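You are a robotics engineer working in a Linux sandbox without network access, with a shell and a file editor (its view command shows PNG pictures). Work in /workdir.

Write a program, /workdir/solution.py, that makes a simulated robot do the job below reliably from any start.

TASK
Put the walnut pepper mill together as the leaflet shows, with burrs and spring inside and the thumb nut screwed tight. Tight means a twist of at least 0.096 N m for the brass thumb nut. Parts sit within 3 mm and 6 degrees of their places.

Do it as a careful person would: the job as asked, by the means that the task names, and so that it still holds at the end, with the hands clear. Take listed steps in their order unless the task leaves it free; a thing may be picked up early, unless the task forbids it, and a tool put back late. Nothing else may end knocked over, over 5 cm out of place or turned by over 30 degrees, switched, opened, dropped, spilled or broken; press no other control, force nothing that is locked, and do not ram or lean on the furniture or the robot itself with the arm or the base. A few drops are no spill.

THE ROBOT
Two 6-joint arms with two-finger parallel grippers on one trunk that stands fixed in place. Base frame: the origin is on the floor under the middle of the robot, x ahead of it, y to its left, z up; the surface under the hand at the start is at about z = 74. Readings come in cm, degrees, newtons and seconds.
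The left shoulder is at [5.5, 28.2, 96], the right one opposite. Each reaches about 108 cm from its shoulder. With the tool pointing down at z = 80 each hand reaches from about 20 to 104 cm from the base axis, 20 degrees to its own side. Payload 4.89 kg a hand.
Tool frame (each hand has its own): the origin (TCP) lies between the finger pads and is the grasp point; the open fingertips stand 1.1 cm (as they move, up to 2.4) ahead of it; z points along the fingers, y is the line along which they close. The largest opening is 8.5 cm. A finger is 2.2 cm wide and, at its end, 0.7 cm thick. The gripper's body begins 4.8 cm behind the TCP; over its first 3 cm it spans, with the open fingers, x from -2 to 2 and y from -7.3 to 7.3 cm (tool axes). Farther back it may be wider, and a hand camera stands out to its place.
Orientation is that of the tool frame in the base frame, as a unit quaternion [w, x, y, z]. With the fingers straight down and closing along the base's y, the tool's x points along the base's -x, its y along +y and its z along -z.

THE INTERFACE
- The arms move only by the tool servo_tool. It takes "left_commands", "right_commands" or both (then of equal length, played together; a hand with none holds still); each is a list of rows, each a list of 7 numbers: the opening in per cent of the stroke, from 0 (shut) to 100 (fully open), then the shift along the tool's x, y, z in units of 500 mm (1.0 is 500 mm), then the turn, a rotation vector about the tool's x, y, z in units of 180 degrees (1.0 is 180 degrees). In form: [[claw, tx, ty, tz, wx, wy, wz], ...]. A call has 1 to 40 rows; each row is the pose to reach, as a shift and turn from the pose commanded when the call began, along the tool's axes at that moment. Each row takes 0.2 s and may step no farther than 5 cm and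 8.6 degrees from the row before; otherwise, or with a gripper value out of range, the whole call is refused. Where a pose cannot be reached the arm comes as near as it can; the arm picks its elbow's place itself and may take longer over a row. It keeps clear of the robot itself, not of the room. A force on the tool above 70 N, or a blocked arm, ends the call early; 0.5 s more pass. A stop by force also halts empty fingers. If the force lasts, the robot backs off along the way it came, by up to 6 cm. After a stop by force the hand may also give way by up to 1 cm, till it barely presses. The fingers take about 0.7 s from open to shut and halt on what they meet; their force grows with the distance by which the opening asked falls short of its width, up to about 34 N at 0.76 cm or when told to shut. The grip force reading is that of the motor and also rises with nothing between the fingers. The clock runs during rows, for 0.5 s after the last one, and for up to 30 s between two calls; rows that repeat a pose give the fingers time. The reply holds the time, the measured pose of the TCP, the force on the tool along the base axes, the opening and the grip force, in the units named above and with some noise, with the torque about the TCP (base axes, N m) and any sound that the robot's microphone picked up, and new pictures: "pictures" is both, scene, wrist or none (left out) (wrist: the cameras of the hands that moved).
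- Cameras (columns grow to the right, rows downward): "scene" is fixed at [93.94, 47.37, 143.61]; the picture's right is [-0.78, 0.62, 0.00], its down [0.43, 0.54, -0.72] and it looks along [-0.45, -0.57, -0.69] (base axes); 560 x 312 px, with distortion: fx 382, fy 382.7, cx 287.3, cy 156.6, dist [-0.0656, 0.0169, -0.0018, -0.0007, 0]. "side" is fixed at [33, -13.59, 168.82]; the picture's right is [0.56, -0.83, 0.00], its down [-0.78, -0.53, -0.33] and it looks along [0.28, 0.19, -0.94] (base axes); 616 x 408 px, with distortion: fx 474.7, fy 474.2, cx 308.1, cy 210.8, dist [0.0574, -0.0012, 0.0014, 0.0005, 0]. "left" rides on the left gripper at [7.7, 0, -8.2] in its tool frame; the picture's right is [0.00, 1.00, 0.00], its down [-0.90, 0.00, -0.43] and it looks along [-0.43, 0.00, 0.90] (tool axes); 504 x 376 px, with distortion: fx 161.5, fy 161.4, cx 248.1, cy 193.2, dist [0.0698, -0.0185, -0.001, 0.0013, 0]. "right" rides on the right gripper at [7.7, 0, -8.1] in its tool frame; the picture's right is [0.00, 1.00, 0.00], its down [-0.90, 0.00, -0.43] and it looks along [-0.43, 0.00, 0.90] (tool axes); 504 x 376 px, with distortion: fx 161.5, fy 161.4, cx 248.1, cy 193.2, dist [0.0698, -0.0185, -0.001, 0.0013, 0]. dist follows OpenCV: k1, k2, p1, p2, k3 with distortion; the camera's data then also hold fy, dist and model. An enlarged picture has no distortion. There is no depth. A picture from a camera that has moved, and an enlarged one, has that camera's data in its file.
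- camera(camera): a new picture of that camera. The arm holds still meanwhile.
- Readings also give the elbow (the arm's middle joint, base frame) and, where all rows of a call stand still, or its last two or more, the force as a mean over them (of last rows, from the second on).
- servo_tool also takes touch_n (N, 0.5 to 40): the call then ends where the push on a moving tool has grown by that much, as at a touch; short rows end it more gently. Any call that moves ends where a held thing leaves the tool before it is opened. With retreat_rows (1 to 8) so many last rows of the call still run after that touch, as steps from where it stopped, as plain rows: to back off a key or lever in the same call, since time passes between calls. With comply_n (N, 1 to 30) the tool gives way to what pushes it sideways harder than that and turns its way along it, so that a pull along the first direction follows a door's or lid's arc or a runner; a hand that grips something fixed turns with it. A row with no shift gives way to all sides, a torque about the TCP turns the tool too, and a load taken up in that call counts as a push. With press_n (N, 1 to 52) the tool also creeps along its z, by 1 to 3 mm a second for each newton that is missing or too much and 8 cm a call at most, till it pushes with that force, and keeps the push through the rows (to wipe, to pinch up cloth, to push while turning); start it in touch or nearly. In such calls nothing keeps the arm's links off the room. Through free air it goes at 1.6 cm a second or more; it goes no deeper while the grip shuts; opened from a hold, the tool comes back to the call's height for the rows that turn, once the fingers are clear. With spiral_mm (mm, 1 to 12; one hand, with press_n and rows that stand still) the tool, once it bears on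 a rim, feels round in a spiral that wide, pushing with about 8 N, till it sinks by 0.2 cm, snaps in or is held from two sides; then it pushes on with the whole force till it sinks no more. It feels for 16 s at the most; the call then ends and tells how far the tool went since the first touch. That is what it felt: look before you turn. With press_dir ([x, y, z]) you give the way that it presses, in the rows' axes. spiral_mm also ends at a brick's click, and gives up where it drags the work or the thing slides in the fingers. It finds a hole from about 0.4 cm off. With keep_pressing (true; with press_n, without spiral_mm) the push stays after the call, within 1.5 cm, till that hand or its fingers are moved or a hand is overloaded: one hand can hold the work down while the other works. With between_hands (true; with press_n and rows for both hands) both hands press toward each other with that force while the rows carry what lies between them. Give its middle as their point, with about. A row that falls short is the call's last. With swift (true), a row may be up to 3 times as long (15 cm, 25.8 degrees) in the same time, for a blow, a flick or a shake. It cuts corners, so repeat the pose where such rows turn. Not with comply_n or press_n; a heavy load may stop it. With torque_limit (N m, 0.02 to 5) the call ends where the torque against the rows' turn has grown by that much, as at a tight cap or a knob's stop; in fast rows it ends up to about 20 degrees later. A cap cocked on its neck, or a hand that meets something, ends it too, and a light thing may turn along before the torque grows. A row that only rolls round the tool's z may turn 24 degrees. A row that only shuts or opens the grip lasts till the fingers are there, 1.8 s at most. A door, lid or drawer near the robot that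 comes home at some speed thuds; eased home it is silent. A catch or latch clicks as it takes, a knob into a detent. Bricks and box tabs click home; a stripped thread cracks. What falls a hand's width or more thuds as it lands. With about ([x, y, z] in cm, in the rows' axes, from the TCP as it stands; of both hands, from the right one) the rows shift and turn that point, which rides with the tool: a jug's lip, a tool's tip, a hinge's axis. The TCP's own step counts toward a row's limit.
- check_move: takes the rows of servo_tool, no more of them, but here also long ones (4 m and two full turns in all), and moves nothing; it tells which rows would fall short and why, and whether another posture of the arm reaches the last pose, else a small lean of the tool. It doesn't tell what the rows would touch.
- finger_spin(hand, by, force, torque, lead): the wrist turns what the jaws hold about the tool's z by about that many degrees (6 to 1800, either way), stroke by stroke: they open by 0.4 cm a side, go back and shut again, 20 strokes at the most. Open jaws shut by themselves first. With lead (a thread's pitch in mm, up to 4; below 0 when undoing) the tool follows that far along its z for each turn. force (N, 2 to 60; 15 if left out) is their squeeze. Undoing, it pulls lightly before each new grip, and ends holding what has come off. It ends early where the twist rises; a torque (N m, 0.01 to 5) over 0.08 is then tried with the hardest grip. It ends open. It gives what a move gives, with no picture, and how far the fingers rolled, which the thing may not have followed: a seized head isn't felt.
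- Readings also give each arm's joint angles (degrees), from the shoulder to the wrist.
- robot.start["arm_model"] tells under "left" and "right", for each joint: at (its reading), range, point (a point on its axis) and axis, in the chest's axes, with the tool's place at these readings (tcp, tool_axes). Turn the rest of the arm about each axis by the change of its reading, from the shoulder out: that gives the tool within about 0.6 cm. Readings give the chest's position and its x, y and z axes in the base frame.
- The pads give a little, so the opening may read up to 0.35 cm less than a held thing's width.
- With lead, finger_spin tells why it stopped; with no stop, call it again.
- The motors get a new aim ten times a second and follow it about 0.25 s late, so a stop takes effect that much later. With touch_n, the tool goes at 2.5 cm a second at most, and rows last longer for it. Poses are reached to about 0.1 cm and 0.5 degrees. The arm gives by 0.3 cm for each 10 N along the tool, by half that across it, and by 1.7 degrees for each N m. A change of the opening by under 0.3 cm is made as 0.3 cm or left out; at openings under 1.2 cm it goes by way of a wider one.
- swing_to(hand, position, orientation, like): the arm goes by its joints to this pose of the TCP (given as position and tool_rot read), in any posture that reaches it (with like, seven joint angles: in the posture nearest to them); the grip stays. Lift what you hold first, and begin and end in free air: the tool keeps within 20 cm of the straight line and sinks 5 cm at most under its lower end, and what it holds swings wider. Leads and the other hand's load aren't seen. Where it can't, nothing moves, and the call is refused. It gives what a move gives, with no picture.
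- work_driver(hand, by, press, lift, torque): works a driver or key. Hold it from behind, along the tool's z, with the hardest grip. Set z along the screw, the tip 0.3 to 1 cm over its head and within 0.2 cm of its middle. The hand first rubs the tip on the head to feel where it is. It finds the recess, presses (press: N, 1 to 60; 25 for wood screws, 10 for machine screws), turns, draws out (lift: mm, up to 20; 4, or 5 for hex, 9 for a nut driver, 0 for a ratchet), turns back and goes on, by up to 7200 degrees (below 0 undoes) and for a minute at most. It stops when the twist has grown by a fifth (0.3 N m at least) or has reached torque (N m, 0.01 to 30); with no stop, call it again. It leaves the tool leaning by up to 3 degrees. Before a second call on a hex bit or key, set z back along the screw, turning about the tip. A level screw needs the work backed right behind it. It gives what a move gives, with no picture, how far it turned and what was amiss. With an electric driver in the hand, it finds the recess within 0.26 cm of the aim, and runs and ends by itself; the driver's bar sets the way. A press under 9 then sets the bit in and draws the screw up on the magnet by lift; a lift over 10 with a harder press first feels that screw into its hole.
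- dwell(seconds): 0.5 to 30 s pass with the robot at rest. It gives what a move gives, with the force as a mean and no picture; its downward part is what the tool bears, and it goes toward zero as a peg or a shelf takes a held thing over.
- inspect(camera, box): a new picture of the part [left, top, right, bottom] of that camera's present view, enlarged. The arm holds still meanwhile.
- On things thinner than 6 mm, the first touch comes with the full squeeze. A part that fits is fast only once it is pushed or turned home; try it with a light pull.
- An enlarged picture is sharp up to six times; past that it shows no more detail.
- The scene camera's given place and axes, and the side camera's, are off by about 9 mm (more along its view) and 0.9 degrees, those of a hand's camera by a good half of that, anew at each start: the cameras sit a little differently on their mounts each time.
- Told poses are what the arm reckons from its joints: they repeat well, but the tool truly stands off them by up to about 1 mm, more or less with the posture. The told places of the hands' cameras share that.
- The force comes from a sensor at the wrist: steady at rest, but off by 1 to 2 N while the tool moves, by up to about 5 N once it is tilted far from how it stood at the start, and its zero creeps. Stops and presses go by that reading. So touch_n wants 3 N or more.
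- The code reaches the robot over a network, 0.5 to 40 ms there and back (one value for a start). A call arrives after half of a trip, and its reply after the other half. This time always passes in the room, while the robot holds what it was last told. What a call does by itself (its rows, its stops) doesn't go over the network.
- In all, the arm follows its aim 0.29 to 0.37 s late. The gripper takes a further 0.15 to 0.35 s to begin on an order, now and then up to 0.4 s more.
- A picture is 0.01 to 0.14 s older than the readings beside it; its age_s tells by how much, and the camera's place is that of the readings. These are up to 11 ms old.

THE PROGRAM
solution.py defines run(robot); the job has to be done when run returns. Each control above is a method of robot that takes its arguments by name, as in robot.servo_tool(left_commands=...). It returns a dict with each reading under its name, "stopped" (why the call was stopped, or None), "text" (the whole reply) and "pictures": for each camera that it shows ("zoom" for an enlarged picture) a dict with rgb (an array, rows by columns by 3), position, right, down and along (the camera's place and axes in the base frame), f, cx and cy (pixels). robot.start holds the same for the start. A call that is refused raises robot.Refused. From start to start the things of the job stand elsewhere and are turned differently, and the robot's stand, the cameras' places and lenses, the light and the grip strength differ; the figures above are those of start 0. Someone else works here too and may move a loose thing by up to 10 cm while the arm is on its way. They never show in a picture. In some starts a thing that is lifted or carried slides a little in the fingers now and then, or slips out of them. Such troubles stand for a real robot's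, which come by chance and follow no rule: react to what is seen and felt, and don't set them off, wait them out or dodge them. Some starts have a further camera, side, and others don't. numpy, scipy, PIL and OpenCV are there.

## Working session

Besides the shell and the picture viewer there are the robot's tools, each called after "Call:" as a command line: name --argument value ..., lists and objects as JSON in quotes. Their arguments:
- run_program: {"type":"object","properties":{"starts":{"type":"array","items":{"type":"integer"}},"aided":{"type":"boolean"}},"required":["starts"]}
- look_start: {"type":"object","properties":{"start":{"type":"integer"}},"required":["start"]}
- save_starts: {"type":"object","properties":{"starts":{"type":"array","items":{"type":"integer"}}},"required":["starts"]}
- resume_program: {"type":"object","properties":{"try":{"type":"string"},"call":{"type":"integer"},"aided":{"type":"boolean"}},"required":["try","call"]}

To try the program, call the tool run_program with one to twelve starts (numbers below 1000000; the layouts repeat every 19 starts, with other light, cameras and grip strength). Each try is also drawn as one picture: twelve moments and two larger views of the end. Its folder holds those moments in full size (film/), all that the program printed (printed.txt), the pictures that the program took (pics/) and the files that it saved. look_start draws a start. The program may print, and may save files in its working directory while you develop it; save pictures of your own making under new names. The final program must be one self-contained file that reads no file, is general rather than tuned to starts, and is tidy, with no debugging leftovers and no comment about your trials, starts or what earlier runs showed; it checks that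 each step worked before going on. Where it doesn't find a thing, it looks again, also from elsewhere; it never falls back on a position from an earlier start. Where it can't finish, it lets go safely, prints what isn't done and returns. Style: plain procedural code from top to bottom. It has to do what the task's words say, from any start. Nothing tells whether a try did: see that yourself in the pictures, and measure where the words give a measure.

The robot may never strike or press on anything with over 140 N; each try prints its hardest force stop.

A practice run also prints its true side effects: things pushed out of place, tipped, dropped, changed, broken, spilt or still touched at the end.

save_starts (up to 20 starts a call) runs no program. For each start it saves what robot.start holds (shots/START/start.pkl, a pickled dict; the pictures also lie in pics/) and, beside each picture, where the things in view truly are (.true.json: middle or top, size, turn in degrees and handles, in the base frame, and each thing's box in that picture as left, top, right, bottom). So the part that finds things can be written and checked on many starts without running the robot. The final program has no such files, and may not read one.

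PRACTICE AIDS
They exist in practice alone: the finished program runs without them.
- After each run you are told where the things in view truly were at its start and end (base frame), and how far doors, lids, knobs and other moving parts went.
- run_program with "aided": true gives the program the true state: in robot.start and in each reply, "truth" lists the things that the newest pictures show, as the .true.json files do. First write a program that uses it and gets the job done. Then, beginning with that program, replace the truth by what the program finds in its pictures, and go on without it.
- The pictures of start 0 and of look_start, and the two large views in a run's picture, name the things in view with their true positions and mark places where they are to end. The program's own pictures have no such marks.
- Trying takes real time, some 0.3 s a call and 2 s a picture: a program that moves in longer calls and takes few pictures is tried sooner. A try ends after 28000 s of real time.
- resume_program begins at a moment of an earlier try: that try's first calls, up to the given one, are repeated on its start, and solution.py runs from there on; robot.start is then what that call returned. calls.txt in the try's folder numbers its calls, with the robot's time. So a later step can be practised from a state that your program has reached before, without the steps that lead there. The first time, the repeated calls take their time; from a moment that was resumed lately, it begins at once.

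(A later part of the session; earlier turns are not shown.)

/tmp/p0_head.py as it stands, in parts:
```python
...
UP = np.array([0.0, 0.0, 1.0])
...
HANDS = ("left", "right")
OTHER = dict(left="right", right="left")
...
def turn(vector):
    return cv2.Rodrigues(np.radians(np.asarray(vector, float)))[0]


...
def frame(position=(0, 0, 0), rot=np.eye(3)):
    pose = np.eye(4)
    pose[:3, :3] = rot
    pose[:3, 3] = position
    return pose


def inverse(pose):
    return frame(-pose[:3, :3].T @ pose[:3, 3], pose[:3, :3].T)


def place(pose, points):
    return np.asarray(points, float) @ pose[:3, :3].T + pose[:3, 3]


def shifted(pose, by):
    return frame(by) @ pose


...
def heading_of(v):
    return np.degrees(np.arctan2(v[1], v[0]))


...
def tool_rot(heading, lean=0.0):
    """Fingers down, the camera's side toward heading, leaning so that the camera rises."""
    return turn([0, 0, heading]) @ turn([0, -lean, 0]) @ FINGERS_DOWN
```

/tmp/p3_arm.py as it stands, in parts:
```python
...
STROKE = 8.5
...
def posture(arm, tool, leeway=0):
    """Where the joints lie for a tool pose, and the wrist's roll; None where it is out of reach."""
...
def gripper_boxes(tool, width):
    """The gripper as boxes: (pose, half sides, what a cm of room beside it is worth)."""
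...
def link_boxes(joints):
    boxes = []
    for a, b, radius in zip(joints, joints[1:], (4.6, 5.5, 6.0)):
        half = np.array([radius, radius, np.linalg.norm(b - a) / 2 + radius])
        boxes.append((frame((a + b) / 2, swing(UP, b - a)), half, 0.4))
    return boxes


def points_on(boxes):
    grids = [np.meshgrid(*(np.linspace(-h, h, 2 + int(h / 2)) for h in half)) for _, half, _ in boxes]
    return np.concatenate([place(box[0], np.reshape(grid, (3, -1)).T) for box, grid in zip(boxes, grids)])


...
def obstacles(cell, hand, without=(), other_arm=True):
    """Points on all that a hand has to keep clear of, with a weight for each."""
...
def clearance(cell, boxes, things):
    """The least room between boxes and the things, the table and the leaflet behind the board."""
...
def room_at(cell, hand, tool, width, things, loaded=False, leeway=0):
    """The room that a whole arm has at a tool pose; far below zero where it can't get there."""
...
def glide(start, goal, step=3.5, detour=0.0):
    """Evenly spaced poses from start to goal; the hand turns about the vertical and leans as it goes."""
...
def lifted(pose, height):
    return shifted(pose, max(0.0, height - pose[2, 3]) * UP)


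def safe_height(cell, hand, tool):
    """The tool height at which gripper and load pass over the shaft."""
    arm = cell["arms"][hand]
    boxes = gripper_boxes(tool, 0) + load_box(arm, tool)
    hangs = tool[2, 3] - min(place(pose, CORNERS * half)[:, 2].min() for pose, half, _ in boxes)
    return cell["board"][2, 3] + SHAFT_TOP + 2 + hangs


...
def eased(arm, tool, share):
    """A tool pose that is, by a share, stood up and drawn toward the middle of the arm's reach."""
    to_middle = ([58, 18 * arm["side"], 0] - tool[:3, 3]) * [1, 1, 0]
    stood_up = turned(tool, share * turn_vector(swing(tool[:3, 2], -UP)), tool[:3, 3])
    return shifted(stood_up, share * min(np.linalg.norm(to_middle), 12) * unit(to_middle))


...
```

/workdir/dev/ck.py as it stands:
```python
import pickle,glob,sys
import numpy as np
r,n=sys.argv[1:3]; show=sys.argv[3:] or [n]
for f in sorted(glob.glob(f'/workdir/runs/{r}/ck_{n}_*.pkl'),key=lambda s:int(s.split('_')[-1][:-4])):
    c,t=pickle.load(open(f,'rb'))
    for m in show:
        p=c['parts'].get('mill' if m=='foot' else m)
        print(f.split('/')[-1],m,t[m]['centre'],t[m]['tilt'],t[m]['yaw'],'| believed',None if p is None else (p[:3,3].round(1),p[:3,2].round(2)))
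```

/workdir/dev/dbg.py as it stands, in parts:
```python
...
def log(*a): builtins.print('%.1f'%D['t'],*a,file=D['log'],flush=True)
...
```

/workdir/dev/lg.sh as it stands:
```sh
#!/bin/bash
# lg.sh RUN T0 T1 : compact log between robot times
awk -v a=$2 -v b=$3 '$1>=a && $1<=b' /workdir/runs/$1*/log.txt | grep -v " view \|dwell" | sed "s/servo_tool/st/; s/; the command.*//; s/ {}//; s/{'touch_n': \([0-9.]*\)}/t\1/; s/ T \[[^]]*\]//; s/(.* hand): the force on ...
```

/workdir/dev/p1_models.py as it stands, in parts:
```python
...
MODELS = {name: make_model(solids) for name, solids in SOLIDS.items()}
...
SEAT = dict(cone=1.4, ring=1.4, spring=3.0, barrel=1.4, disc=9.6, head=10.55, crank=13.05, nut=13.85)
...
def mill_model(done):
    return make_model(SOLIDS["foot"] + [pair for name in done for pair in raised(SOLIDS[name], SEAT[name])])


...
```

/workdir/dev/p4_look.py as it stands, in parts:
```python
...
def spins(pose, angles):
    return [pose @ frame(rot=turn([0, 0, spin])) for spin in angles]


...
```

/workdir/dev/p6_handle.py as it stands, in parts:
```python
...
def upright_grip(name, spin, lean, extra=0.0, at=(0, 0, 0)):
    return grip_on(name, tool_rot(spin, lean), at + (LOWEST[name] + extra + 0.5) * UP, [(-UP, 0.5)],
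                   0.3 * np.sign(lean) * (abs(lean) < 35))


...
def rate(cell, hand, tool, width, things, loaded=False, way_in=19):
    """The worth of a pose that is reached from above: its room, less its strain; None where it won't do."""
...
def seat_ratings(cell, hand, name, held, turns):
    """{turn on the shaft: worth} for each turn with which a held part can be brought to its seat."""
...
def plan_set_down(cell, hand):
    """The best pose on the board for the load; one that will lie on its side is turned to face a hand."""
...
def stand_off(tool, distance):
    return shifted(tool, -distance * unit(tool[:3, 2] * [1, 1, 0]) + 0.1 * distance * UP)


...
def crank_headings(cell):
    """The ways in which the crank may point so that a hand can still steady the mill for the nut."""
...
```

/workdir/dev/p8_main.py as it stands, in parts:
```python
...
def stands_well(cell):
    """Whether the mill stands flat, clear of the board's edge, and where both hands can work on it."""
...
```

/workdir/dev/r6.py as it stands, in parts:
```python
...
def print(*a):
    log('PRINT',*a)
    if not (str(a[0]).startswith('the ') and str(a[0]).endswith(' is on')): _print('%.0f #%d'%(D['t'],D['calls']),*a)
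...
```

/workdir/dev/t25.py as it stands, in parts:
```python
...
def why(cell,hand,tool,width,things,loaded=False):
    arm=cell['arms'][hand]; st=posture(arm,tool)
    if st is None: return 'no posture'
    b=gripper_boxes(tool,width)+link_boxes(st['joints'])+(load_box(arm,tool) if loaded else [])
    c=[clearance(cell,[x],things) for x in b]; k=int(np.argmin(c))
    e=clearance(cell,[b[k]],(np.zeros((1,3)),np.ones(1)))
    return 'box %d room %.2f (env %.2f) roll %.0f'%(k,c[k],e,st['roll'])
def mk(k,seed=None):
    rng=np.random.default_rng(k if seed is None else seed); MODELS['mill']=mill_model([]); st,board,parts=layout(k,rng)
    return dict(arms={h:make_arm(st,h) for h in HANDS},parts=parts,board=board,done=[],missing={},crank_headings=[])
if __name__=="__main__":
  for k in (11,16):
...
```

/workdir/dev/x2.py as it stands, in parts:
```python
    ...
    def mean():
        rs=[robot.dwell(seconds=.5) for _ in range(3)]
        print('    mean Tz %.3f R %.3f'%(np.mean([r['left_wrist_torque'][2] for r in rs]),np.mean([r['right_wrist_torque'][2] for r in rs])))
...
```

```bash
cd /workdir/dev; ./lg.sh 027_start62 40 700 150 | grep -v "guesses\|teeth" | awk 'NR<=6 || /PRINT|==|rest|fit \[.mill|TOUCH|t6|left the/' | cut -c1-160 | head -70; python ck.py 027_start62 ring foot cone | head -16
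```

```text
46.9 #21 st left 11 [ 45.94  45.98 105.21] F [0.0, 0.0, -0.2] w 8.51 j7 -25.6  
49.5 #22 st right 9 [ 63.2  -19.91 107.21] F [-0.5, -0.1, 0.6] w 8.51 j7 8.5  
49.5 checkpoint cone 28
49.5 == stands_well [] -> True
82.7 #29 st right 9 [ 45.99 -45.99 105.19] F [0.5, 0.5, 0.0] w 8.51 j7 -25.3  
87.4 #30 st left 16 [58.99 -6.76 94.5 ] F [0.6, 0.9, -0.2] w 3.61 j7 56.1  
87.4    rest cone [19] 0.67 [58.75 -7.01 75.2 ] z [0. 0. 1.] yaw 34.2
96.7    rest cone [19, 20] 0.55 [58.82 -7.04 75.2 ] z [ 0. -0.  1.] yaw 34.8
101.2 #36 st left 7 t6 [59.12 -6.82 77.9 ] F [-0.1, 0.9, 0.3] w 3.61 j7 55.5  
116.3    fit ['mill'] [22, 23] 0.60 [73.75 13.23 75.01] z [ 0.01 -0.01  1.  ] yaw 51.6
116.3 == lowest_release ['left'] -> 2.0
125.4 == lower ['left', 13.22, 0.1] -> 13.321294057553004
136.0 == lower ['left', np.float64(3.2), 0.5] -> 3.2312940575530007
139.4 == lower ['left', np.float64(2.0), 0.1] -> 2.061294057553013
139.4 == thread ['left'] -> True
148.6    fit ['mill'] [25, 26] 0.63 [73.62 13.29 74.91] z [ 0.01 -0.01  1.  ] yaw -128.2
148.6 == find_on_shaft ['left', 'cone'] -> -0.06909344708710696
148.6 PRINT the cone is on
148.6 == stands_well [] -> False
162.6    rest mill [27] 0.67 [73.68 13.12 75.01] z [0. 0. 1.] yaw -128.6
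171.4    rest mill [27, 28] 0.52 [73.71 13.17 75.14] z [ 0.   -0.01  1.  ] yaw 49.8
178.9 #68 st left 14 t6 [73.71 13.29 80.55] F [-0.3, -0.3, 0.7] w 7.24 j7 175.1  left hand out of reach, approached as far as the arm can: row 1 (row 
178.9 PRINT the fingers met something on their way to the mill
225.6 == stands_well [] -> False
264.1    rest mill [41] 0.59 [73.56 13.29 75.17] z [ 0.01 -0.    1.  ] yaw 51.0
272.5    rest mill [41, 42] 0.48 [73.63 13.29 75.12] z [ 0. -0.  1.] yaw 52.2
277.9 #95 st left 7 t6 [73.56 12.6  77.49] F [-1.2, -1.5, -2.1] w 7.24 j7 -65.5  
282.2    fit ['mill'] [43] 0.50 [-1.37 -0.    2.47] z [ 0.71  0.   -0.71] yaw 39.4
282.2    fit ['mill'] [43] 0.50 [-1.39  0.    2.47] z [ 0.72 -0.   -0.7 ] yaw 43.2
291.2 #100 st left 32 [63.67  9.11 94.7 ] F [-0.4, 0.5, -1.4] w 2.24 j7 8.9 stopped in row 20 (left hand): the held thing left the tool
292.8 PRINT the mill has slipped out of the fingers
330.5 == stands_well [] -> False
368.9    rest mill [56] 0.75 [ 51.5  -13.03  78.12] z [-0.06  0.98 -0.17] yaw 5.0
381.9    rest mill [56, 57] 0.24 [ 51.87 -13.4   78.49] z [-0.05  0.97 -0.25] yaw 1.2
381.9 PRINT the mill is not where it was seen
428.3 == stands_well [] -> False
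466.8    rest mill [70] 0.75 [ 51.53 -12.6   78.06] z [-0.02  0.99 -0.16] yaw 1.2
479.5    rest mill [70, 71] 0.28 [ 52.16 -13.05  78.31] z [-0.03  0.98 -0.18] yaw 0.2
479.5 PRINT the mill is not where it was seen
525.5 == stands_well [] -> False
564.1    rest mill [84] 0.72 [ 51.58 -12.78  78.05] z [-0.03  0.99 -0.16] yaw 1.6
576.4    rest mill [84, 85] 0.28 [ 52.12 -12.87  78.36] z [-0.03  0.98 -0.19] yaw 0.1
576.4 PRINT the mill is not where it was seen
621.9 == stands_well [] -> False
659.1    rest mill [98] 0.45 [69.61  9.17 78.48] z [ 0.97  0.02 -0.24] yaw -179.4
667.9    rest mill [98, 99] 0.57 [69.9   9.2  77.95] z [ 0.96  0.02 -0.26] yaw 167.6
673.2 #193 st left 6 t6 [70.59  8.99 78.96] F [-0.1, -1.3, -1.6] w 7.19 j7 17.3  
676.7    fit ['mill'] [100] 0.77 [ 0.83 -0.02  0.94] z [-0.91 -0.01  0.42] yaw -31.8
676.7    fit ['mill'] [100] 0.77 [ 0.83 -0.02  0.94] z [-0.91 -0.01  0.42] yaw -43.5
676.7 PRINT the left hand has no free way
ck_ring_59.pkl foot [73.8, 13.2, 82.6] 0 141.0 | believed (array([73.8, 13.2, 75. ]), array([0., 0., 1.]))
ck_ring_59.pkl cone [73.8, 13.2, 77.4] 0 52.0 | believed None
ck_ring_86.pkl foot [73.8, 13.2, 82.6] 0 141.0 | believed (array([73.7, 13.1, 75.2]), array([ 0., -0.,  1.]))
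ck_ring_86.pkl cone [73.8, 13.2, 77.4] 0 52.0 | believed None
ck_ring_116.pkl foot [77.1, 9.4, 76.3] 105 -67.0 | believed (array([51.9,  3.3, 78.2]), array([-0.01, -0.98, -0.18]))
ck_ring_116.pkl cone [77.8, 9.5, 76.1] 106 81.0 | believed None
ck_ring_139.pkl foot [77.1, 9.4, 76.3] 105 -67.0 | believed (array([51.9,  3.6, 78.1]), array([-0.01, -0.99, -0.17]))
ck_ring_139.pkl cone [77.8, 9.5, 76.1] 106 81.0 | believed None
ck_ring_162.pkl foot [77.1, 9.4, 76.3] 105 -67.0 | believed (array([51.9,  3.5, 78. ]), array([-0.01, -0.99, -0.16]))
ck_ring_162.pkl cone [77.8, 9.5, 76.1] 106 81.0 | believed None
ck_ring_185.pkl foot [77.1, 9.4, 76.3] 105 -67.0 | believed (array([69.5,  9.2, 78.6]), array([ 0.97,  0.02, -0.24]))
ck_ring_185.pkl cone [77.8, 9.5, 76.1] 106 81.0 | believed None
```

View /workdir/runs/027_start62/film.png

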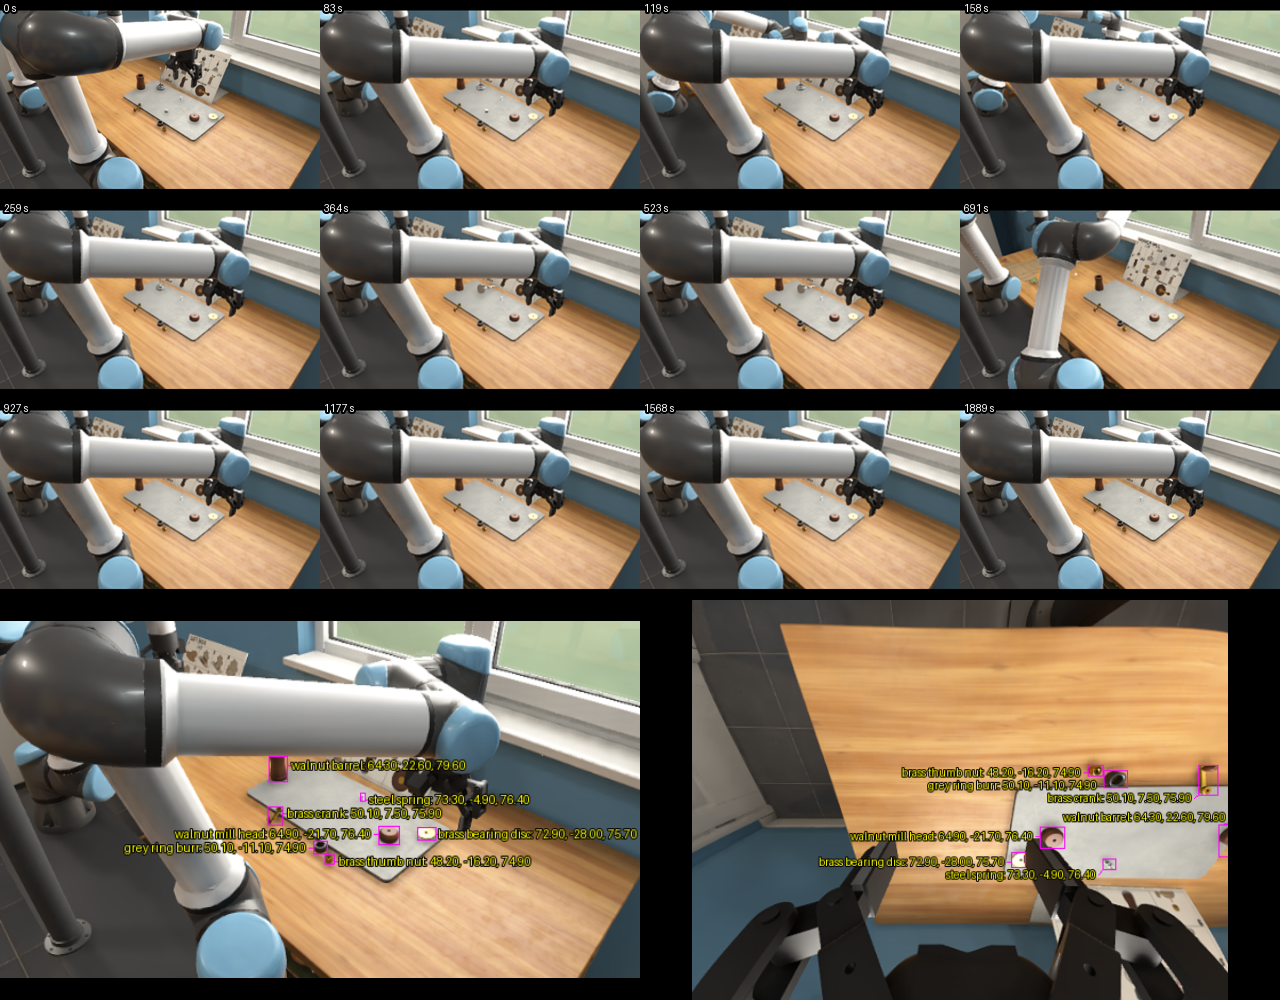

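```bash
cd /workdir/dev; cat > t45.py <<'E'
exec(open('t25.py').read().replace('__name__=="__main__"',"False"))
P=builtins.print
run='/workdir/runs/027_start62'
cell,T=L(run+'/ck_ring_59.pkl'); MODELS['mill']=mill_model(cell['done'])
for z in (75.0,75.1,75.2,75.3):
    cell['parts']['mill'][2,3]=z; P(z,np.round(crank_headings(cell)))
for k in range(19):
    out=[]
    for seed in range(3):
        cell=mk(k); rng=np.random.default_rng(seed); m=cell['parts']['mill']
        if seed: cell['parts']['mill']=shifted(m@frame(rot=turn([0,0,rng.normal(0,8)])),np.r_[rng.normal(0,.4,2),0]); cell['board']=shifted(cell['board'],np.r_[rng.normal(0,.2,2),0])
        out.append(len(crank_headings(cell)))
    P(k,m[:2,3],place(inverse(cell['board']),m[:3,3])[:2],out,stands_well(cell))
E
OMP_NUM_THREADS=1 python t45.py
```

```text
75.0 []
75.1 []
75.2 []
75.3 []
0 [61.8 -2.1] [-3.512  4.54 ] [4, 4, 4] True
1 [70.8 15.9] [10.388 11.04 ] [3, 0, 3] True
2 [66.6 17.9] [-3.412  7.94 ] [4, 4, 4] True
3 [ 61.7 -18.6] [-3.612 -6.96 ] [4, 4, 4] True
4 [61.3  1.3] [-3.012 -0.36 ] [4, 4, 4] True
5 [73.9 13.2] [ 8.588 16.54 ] [3, 0, 0] False
6 [62.1 18.9] [-3.212 15.54 ] [4, 4, 4] True
7 [76.2  4.6] [10.888 16.24 ] [3, 3, 3] True
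8 [57.7 -2.4] [-2.612 -5.76 ] [4, 4, 4] True
9 [ 66.1 -15.3] [ -4.212 -13.66 ] [4, 4, 4] True
10 [ 56.8 -29.7] [ -3.512 -28.06 ] [3, 3, 3] False
11 [84.1 18.8] [ 8.788 15.44 ] [0, 0, 0] False
12 [57.5 -8.6] [-3.012 -0.36 ] [4, 4, 4] True
13 [83.2 11.7] [ 7.888 13.34 ] [3, 3, 3] True
14 [67.3  3. ] [-3.012 -0.36 ] [4, 4, 4] True
15 [ 63.1 -13.1] [-2.212 -1.46 ] [4, 4, 4] True
16 [67.3 -2. ] [-3.012 -0.36 ] [4, 4, 4] True
17 [61.7 -4.2] [-3.612 -2.56 ] [4, 4, 4] True
18 [69.2  7.9] [ 8.888 14.54 ] [4, 3, 4] True
```

```bash
cd /workdir/dev; cat > t46.py <<'E'
exec(open('t25.py').read().replace('__name__=="__main__"',"False"))
P=builtins.print
run='/workdir/runs/027_start62'
cell,T=L(run+'/ck_ring_185.pkl'); MODELS['mill']=mill_model(cell['done'])
z=L(run+'/v100.pkl'); hand='left'; arm=cell['arms'][hand]; arm['pose']=arm['aim']=z['tool']; arm['load']=z['load']; arm['width']=5.5; cell['parts']=z['parts']
o=cell['arms']['right']; o['pose']=frame([46,-46,105.2],tool_rot(180))
part=plan_set_down(cell,hand); goal=shifted(part@inverse(arm['load'][1]),1.5*UP)
start,things=arm['aim'],obstacles(cell,hand); width=5.5
lowest=max(safe_height(cell,hand,start),safe_height(cell,hand,goal))
P('start',start[:3,3],start[:3,2],'%.0f'%heading_of(start[:3,0]),'goal',goal[:3,3],goal[:3,2],'%.0f'%heading_of(goal[:3,0]),'part z',part[:3,2],'lowest',lowest)
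for extra,draw_in,detour in itertools.product((0,),(0,1),(0,360)):
    up,over=lifted(start,lowest+extra),lifted(goal,lowest+extra)
    first,second=eased(arm,up,draw_in),eased(arm,over,draw_in)
    way=glide(up,first)+glide(first,second,detour=detour)+glide(second,over)+glide(over,goal,1.0)
    bad=[(k,p) for k,p in enumerate(way) if room_at(cell,hand,p,width,things,True,4)<.1]
    P('  ',draw_in,detour,'n',len(way),'bad',[k for k,_ in bad][:30],*([bad[0][1][:3,3],why(cell,hand,bad[0][1],width,things,True)] if bad else []))
E
OMP_NUM_THREADS=1 python t46.py; grep -h "fit \['mill'\]" ../runs/027*/log.txt | awk '{for(i=1;i<=NF;i++) if($i=="z") print $(i-1)}' | tr -d ']' | awk '$1>70' | sort -n | awk '{a[NR]=$1} END{print NR,a[1],a[int(NR*.05)],a[int(NR*.25)],a[int(NR*.5)],a[int(NR*.75)],a[int(NR*.95)],a[NR]}'
```

```text
start [70.605  8.879 81.403] [ 0.173  0.291 -0.941] 174 goal [61.42   6.667 80.484] [ 0.045 -0.255 -0.966] 100 part z [ 0.171 -0.97  -0.174] lowest 99.47489961231854
   0 0 n 34 bad [32, 33] [61.42   6.667 81.483] box 18 room -3.70 (env -3.70) roll -64
   0 360 n 66 bad [26, 27, 28, 64, 65] [65.298  7.601 99.475] no posture
   1 0 n 39 bad [37, 38] [61.42   6.667 81.483] box 18 room -3.70 (env -3.70) roll -64
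   1 360 n 71 bad [29, 30, 31, 69, 70] [59.179 17.147 99.475] no posture
142 74.88 75.01 75.09 75.15 75.19 75.25 75.33
```

```bash
cd /workdir/dev; cat > t47.py <<'E'
exec(open('t25.py').read().replace('__name__=="__main__"',"False"))
P=builtins.print
def diag(cell):
  for mill in spins(cell['parts']['mill'],(0,90,180,270)):
    built={name:mill@frame(SEAT[name]*UP) for name in ('barrel','head','crank')}; c=dict(cell,parts=dict(built,mill=mill)); s='%4.0f'%heading_of(mill[:3,0])
    for hand in HANDS:
        above=[frame(place(mill,h*UP),tool_rot(hd)) for h in (16.4,21) for hd in range(0,360,45)]
        st=[posture(c['arms'][OTHER[hand]],t) for t in above]
        sr=seat_ratings(c,OTHER[hand],'nut',upright_grip('nut',0,0),range(0,360,30))
        boxes=[b for t in above for b in gripper_boxes(t,3)[10:]]
        col=points_on(boxes+link_boxes(next(filter(None,st))['joints'])) if any(st) else None
        things=obstacles(c,hand,other_arm=False); r=[]
        for spin in range(0,360,10):
            tool=mill@inverse(upright_grip('mill',spin,60)); w=rate(c,hand,stand_off(tool,8),STROKE,things)
            if w is not None and col is not None:
                rm=min(room_at(c,hand,stand_off(tool,d),STROKE,things) for d in (0,3))
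                if rm<-8: continue
                b=gripper_boxes(tool,STROKE)[11:12]+link_boxes(posture(c['arms'][hand],tool)['joints'])
                r.append('%.0f:%.2f/%.2f'%(heading_of(-tool[:3,2]),rm,clearance(c,b,(col,np.full(len(col),.5)))))
        s+='\n    steady %s: None %d seats %d  %s'%(hand,st.count(None),len(sr),' '.join(r))
    P(s)
cell,T=L('/workdir/runs/027_start62/ck_ring_59.pkl'); MODELS['mill']=mill_model(cell['done']); diag(cell)
P('---'); cell,T=L('/workdir/runs/027_start62/ck_cone_28.pkl'); MODELS['mill']=mill_model([]); diag(cell)
E
OMP_NUM_THREADS=1 python t47.py | cut -c1-260
```

```text
-130
    steady left: None 8 seats 0  90:0.88/2.06 100:0.88/2.06 110:0.88/1.22 120:0.54/0.54 130:0.15/0.15 140:-0.87/-0.16
    steady right: None 2 seats 11  -100:-0.63/-0.63 -90:0.05/0.09
 -40
    steady left: None 8 seats 0  140:-0.87/-0.16 90:0.88/2.06 100:0.88/2.06 110:0.88/1.22 120:0.54/0.54 130:0.15/0.15
    steady right: None 2 seats 11  -100:-0.63/-0.63 -90:0.09/0.09
  50
    steady left: None 8 seats 0  90:0.05/2.06 100:0.63/2.06 110:0.88/1.22 120:0.54/0.54 130:0.15/0.15 140:-0.87/-0.16
    steady right: None 2 seats 11  -100:-0.63/-0.63 -90:0.09/0.09
 140
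    steady left: None 8 seats 0  90:0.65/2.06 100:0.14/2.06 110:-0.38/1.22 120:-0.81/0.54 130:-0.88/0.15 140:-0.90/-0.16
    steady right: None 2 seats 11  -100:-0.63/-0.63 -90:0.09/0.09
---
  52
    steady left: None 8 seats 0  82:-0.36/2.16 92:0.05/2.17 102:0.63/2.04 112:1.02/1.14 122:0.55/0.55 132:0.22/0.22 142:-0.16/0.02 -168:-2.37/-0.40 -158:-3.40/-0.29
    steady right: None 2 seats 11  -108:-0.88/-0.88 -98:-0.39/-0.39 -88:0.40/0.40
 142
    steady left: None 8 seats 0  82:0.73/2.16 92:0.65/2.17 102:0.14/2.04 112:-0.38/1.14 122:-0.81/0.55 132:-0.88/0.22 142:-0.90/0.02 -168:-2.37/-0.40 -158:-3.40/-0.29
    steady right: None 2 seats 11  -108:-0.88/-0.88 -98:-0.39/-0.39 -88:0.40/0.40
-128
    steady left: None 8 seats 0  82:0.73/2.16 92:1.00/2.17 102:1.01/2.04 112:1.02/1.14 122:0.55/0.55 132:0.22/0.22 142:-0.16/0.02 -168:-2.37/-0.40 -158:-3.40/-0.29
    steady right: None 2 seats 11  -108:-0.88/-0.88 -98:-0.39/-0.39 -88:0.05/0.40
 -38
    steady left: None 8 seats 0  142:-0.16/0.02 -168:-2.37/-0.40 -158:-3.40/-0.29 82:0.73/2.16 92:1.00/2.17 102:1.01/2.04 112:1.02/1.14 122:0.55/0.55 132:0.22/0.22
    steady right: None 2 seats 11  -108:-0.88/-0.88 -98:-0.39/-0.39 -88:0.40/0.40
```

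```bash
cd /workdir/dev; cat > t48.py <<'E'
exec(open('t25.py').read().replace('__name__=="__main__"',"False"))
P=builtins.print
def diag(cell):
  for mill in spins(cell['parts']['mill'],(0,90,180,270)):
    built={name:mill@frame(SEAT[name]*UP) for name in ('barrel','head','crank')}; c=dict(cell,parts=dict(built,mill=mill)); s='%4.0f'%heading_of(mill[:3,0])
    for hand in HANDS:
        above=[frame(place(mill,h*UP),tool_rot(hd)) for h in (16.4,21) for hd in range(0,360,45)]
        st=[posture(c['arms'][OTHER[hand]],t) for t in above]
        if st.count(None)>4: continue
        boxes=[b for t in above for b in gripper_boxes(t,3)[10:]]
        col=points_on(boxes+link_boxes(next(filter(None,st))['joints']))
        things=obstacles(c,hand,other_arm=False); s+=' | '+hand
        for lean in (60,55,50,45):
          r=[]
          for spin in range(0,360,5):
            tool=frame(mill[:3,3])@inverse(upright_grip('mill',spin,lean)); w=rate(c,hand,stand_off(tool,8),STROKE,things)
            if w is not None:
                rm=min(room_at(c,hand,stand_off(tool,d),STROKE,things) for d in (0,3))
                if rm<.15: continue
                b=gripper_boxes(tool,STROKE)[11:12]+link_boxes(posture(c['arms'][hand],tool)['joints'])
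                ap=clearance(c,b,(col,np.full(len(col),.5)))
                if ap>.3: r.append(min(rm,ap))
          s+='  %d:%d/%.1f'%(lean,len(r),max(r,default=0))
    P(s)
for k in (0,1,5,7,10,11,13,18):
    cell=mk(k); P(k,cell['parts']['mill'][:2,3]); diag(cell)
E
OMP_NUM_THREADS=1 python t48.py | cut -c1-260
```

```text
0 [61.8 -2.1]
  85 | left  60:0/0.0  55:6/0.6  50:7/0.4  45:0/0.0 | right  60:15/1.0  55:23/0.7  50:24/0.4  45:0/0.0
 175 | left  60:13/1.0  55:16/0.7  50:15/0.4  45:0/0.0 | right  60:15/1.0  55:18/0.7  50:15/0.4  45:0/0.0
 -95 | left  60:13/1.0  55:23/0.7  50:25/0.4  45:0/0.0 | right  60:1/0.3  55:5/0.7  50:6/0.4  45:0/0.0
  -5 | left  60:13/1.0  55:23/0.7  50:24/0.4  45:0/0.0 | right  60:15/1.0  55:22/0.7  50:23/0.4  45:0/0.0
1 [70.8 15.9]
 173 | left  60:7/1.0  55:7/0.6  50:6/0.4  45:0/0.0 | right  60:0/0.0  55:2/0.6  50:9/0.4  45:0/0.0
 -97 | left  60:7/1.0  55:15/0.6  50:18/0.4  45:0/0.0 | right  60:0/0.0  55:0/0.0  50:6/0.4  45:0/0.0
  -7 | left  60:7/1.0  55:15/0.6  50:20/0.4  45:0/0.0 | right  60:0/0.0  55:2/0.6  50:15/0.4  45:0/0.0
  83 | left  60:1/0.2  55:7/0.6  50:10/0.4  45:0/0.0 | right  60:0/0.0  55:2/0.6  50:15/0.4  45:0/0.0
5 [73.9 13.2]
 138 | right  60:1/0.7  55:4/0.6  50:11/0.4  45:0/0.0
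-132 | right  60:1/0.5  55:0/0.0  50:3/0.3  45:0/0.0
 -42 | right  60:1/0.3  55:3/0.4  50:12/0.4  45:0/0.0
  48 | right  60:1/0.7  55:4/0.6  50:16/0.4  45:0/0.0
7 [76.2  4.6]
  22 | left  60:4/0.7  55:9/0.7  50:17/0.4  45:0/0.0 | right  60:0/0.0  55:3/0.6  50:15/0.4  45:0/0.0
 112 | left  60:0/0.0  55:0/0.0  50:7/0.4  45:0/0.0 | right  60:0/0.0  55:3/0.6  50:12/0.4  45:0/0.0
-158 | left  60:4/0.7  55:9/0.7  50:10/0.4  45:0/0.0 | right  60:0/0.0  55:2/0.4  50:1/0.2  45:0/0.0
 -68 | left  60:4/0.7  55:9/0.7  50:17/0.4  45:0/0.0 | right  60:0/0.0  55:0/0.0  50:10/0.4  45:0/0.0
10 [ 56.8 -29.7]
 -94 | left  60:5/1.0  55:7/0.7  50:21/0.4  45:0/0.0
  -4 | left  60:5/1.0  55:7/0.7  50:19/0.4  45:0/0.0
  86 | left  60:0/0.0  55:0/0.0  50:7/0.4  45:0/0.0
 176 | left  60:5/1.0  55:7/0.7  50:14/0.4  45:0/0.0
11 [84.1 18.8]
 -72 | right  60:0/0.0  55:0/0.0  50:2/0.4  45:0/0.0
  18 | right  60:1/0.6  55:3/0.7  50:10/0.4  45:0/0.0
 108 | right  60:1/0.6  55:3/0.7  50:10/0.4  45:0/0.0
-162 | right  60:1/0.6  55:3/0.7  50:5/0.4  45:0/0.0
13 [83.2 11.7]
 102 | right  60:3/1.0  55:5/0.7  50:15/0.4  45:0/0.0
-168 | right  60:3/1.0  55:5/0.7  50:7/0.4  45:0/0.0
 -78 | right  60:0/0.0  55:0/0.0  50:5/0.4  45:0/0.0
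  12 | right  60:3/1.0  55:5/0.7  50:16/0.4  45:0/0.0
18 [69.2  7.9]
 -57 | left  60:8/1.0  55:18/0.7  50:20/0.4  45:0/0.0 | right  60:0/0.0  55:2/0.3  50:12/0.4  45:0/0.0
  33 | left  60:8/1.0  55:18/0.7  50:19/0.4  45:0/0.0 | right  60:2/0.8  55:6/0.6  50:18/0.4  45:0/0.0
 123 | left  60:0/0.0  55:5/0.5  50:7/0.4  45:0/0.0 | right  60:2/0.8  55:6/0.6  50:14/0.4  45:0/0.0
-147 | left  60:8/1.0  55:13/0.7  50:13/0.4  45:0/0.0 | right  60:2/0.8  55:3/0.6  50:2/0.3  45:0/0.0
```

```bash
cd /workdir/dev; grep -l "shift \['mill'\]" ../runs/0*/log.txt; python - <<'E'
import re,glob,numpy as np,collections
rows=collections.defaultdict(list); hops=collections.defaultdict(list)
for f in sorted(glob.glob('../runs/02[457]*/log.txt')):
    name=None
    for l in open(f):
        m=re.search(r"checkpoint (\w+)",l)
        if m: name=m.group(1); lows=[]; touch=False
        m=re.search(r"fit \['mill'\] \[[\d, ]+\] \S+ \[([^\]]*)\] z \[([^\]]*)\]",l)
        if m and name: z=float(m.group(1).split()[2]); tilt=np.hypot(*map(float,m.group(2).split()[:2])); lows=[]
        if 'servo_tool' in l: touch='changed by as much' in l
        m=re.search(r"== lower \['\w+', (?:np.float64\()?([\d.]+)\)?, ([\d.]+)\] -> ([\d.]+)",l)
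        if m: lows.append((float(m.group(1)),float(m.group(3)),touch))
        if '== thread' in l and lows:
            rows[name].append((z-75.2,lows[-1][1]-lows[-1][0],lows[-1][2])); hops[name].append(len(lows))
for n,r in rows.items():
    r=np.array(r); t=r[r[:,2]>0]
    print(n,len(r),'touched',len(t),'over goal %.2f±%.2f'%(t[:,1].mean(),t[:,1].std()) if len(t) else '','with true z %.2f±%.2f'%((t[:,1]+t[:,0]).mean(),(t[:,1]+t[:,0]).std()) if len(t) else '',sorted(collections.Counter(hops[n]).items()))
E
python - <<'E'
import json,glob
for f in glob.glob('/workdir/shots/10/pics/*.true.json')[:2]:
    j=json.load(open(f)); j=j['things'] if isinstance(j,dict) else j
    print([ (t['name'],t['centre'],t['size'],t['tilt']) for t in j if 'foot' in t['name'] or 'board' in t['name']])
E
```

```text
../runs/021_start10/log.txt
../runs/021_start11/log.txt
../runs/021_start5/log.txt
../runs/025_start43/log.txt
../runs/025_start49/log.txt
cone 26 touched 0   [(3, 23), (4, 2), (5, 1)]
ring 25 touched 0   [(3, 25)]
spring 26 touched 3 over goal 0.24±0.28 with true z 0.16±0.30 [(3, 24), (5, 2)]
barrel 26 touched 2 over goal 0.39±0.06 with true z 0.33±0.07 [(3, 24), (15, 2)]
disc 25 touched 0   [(3, 25)]
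head 25 touched 3 over goal 0.12±0.02 with true z 0.05±0.04 [(3, 24), (4, 1)]
crank 25 touched 6 over goal 0.21±0.07 with true z 0.21±0.08 [(3, 17), (4, 2), (5, 1), (6, 2), (12, 1), (13, 1), (16, 1)]
nut 23 touched 21 over goal 0.33±0.09 with true z 0.37±0.08 [(1, 23)]
[('mill foot', [56.8, -29.7, 82.6], [5.6, 5.6, 14.8], 0), ('grey plastic board', [60.8, -2.0, 74.6], [56.0, 28.0, 1.2], 0)]
[('mill foot', [56.8, -29.7, 82.6], [5.6, 5.6, 14.8], 0), ('grey plastic board', [60.8, -2.0, 74.6], [56.0, 28.0, 1.2], 0)]
```

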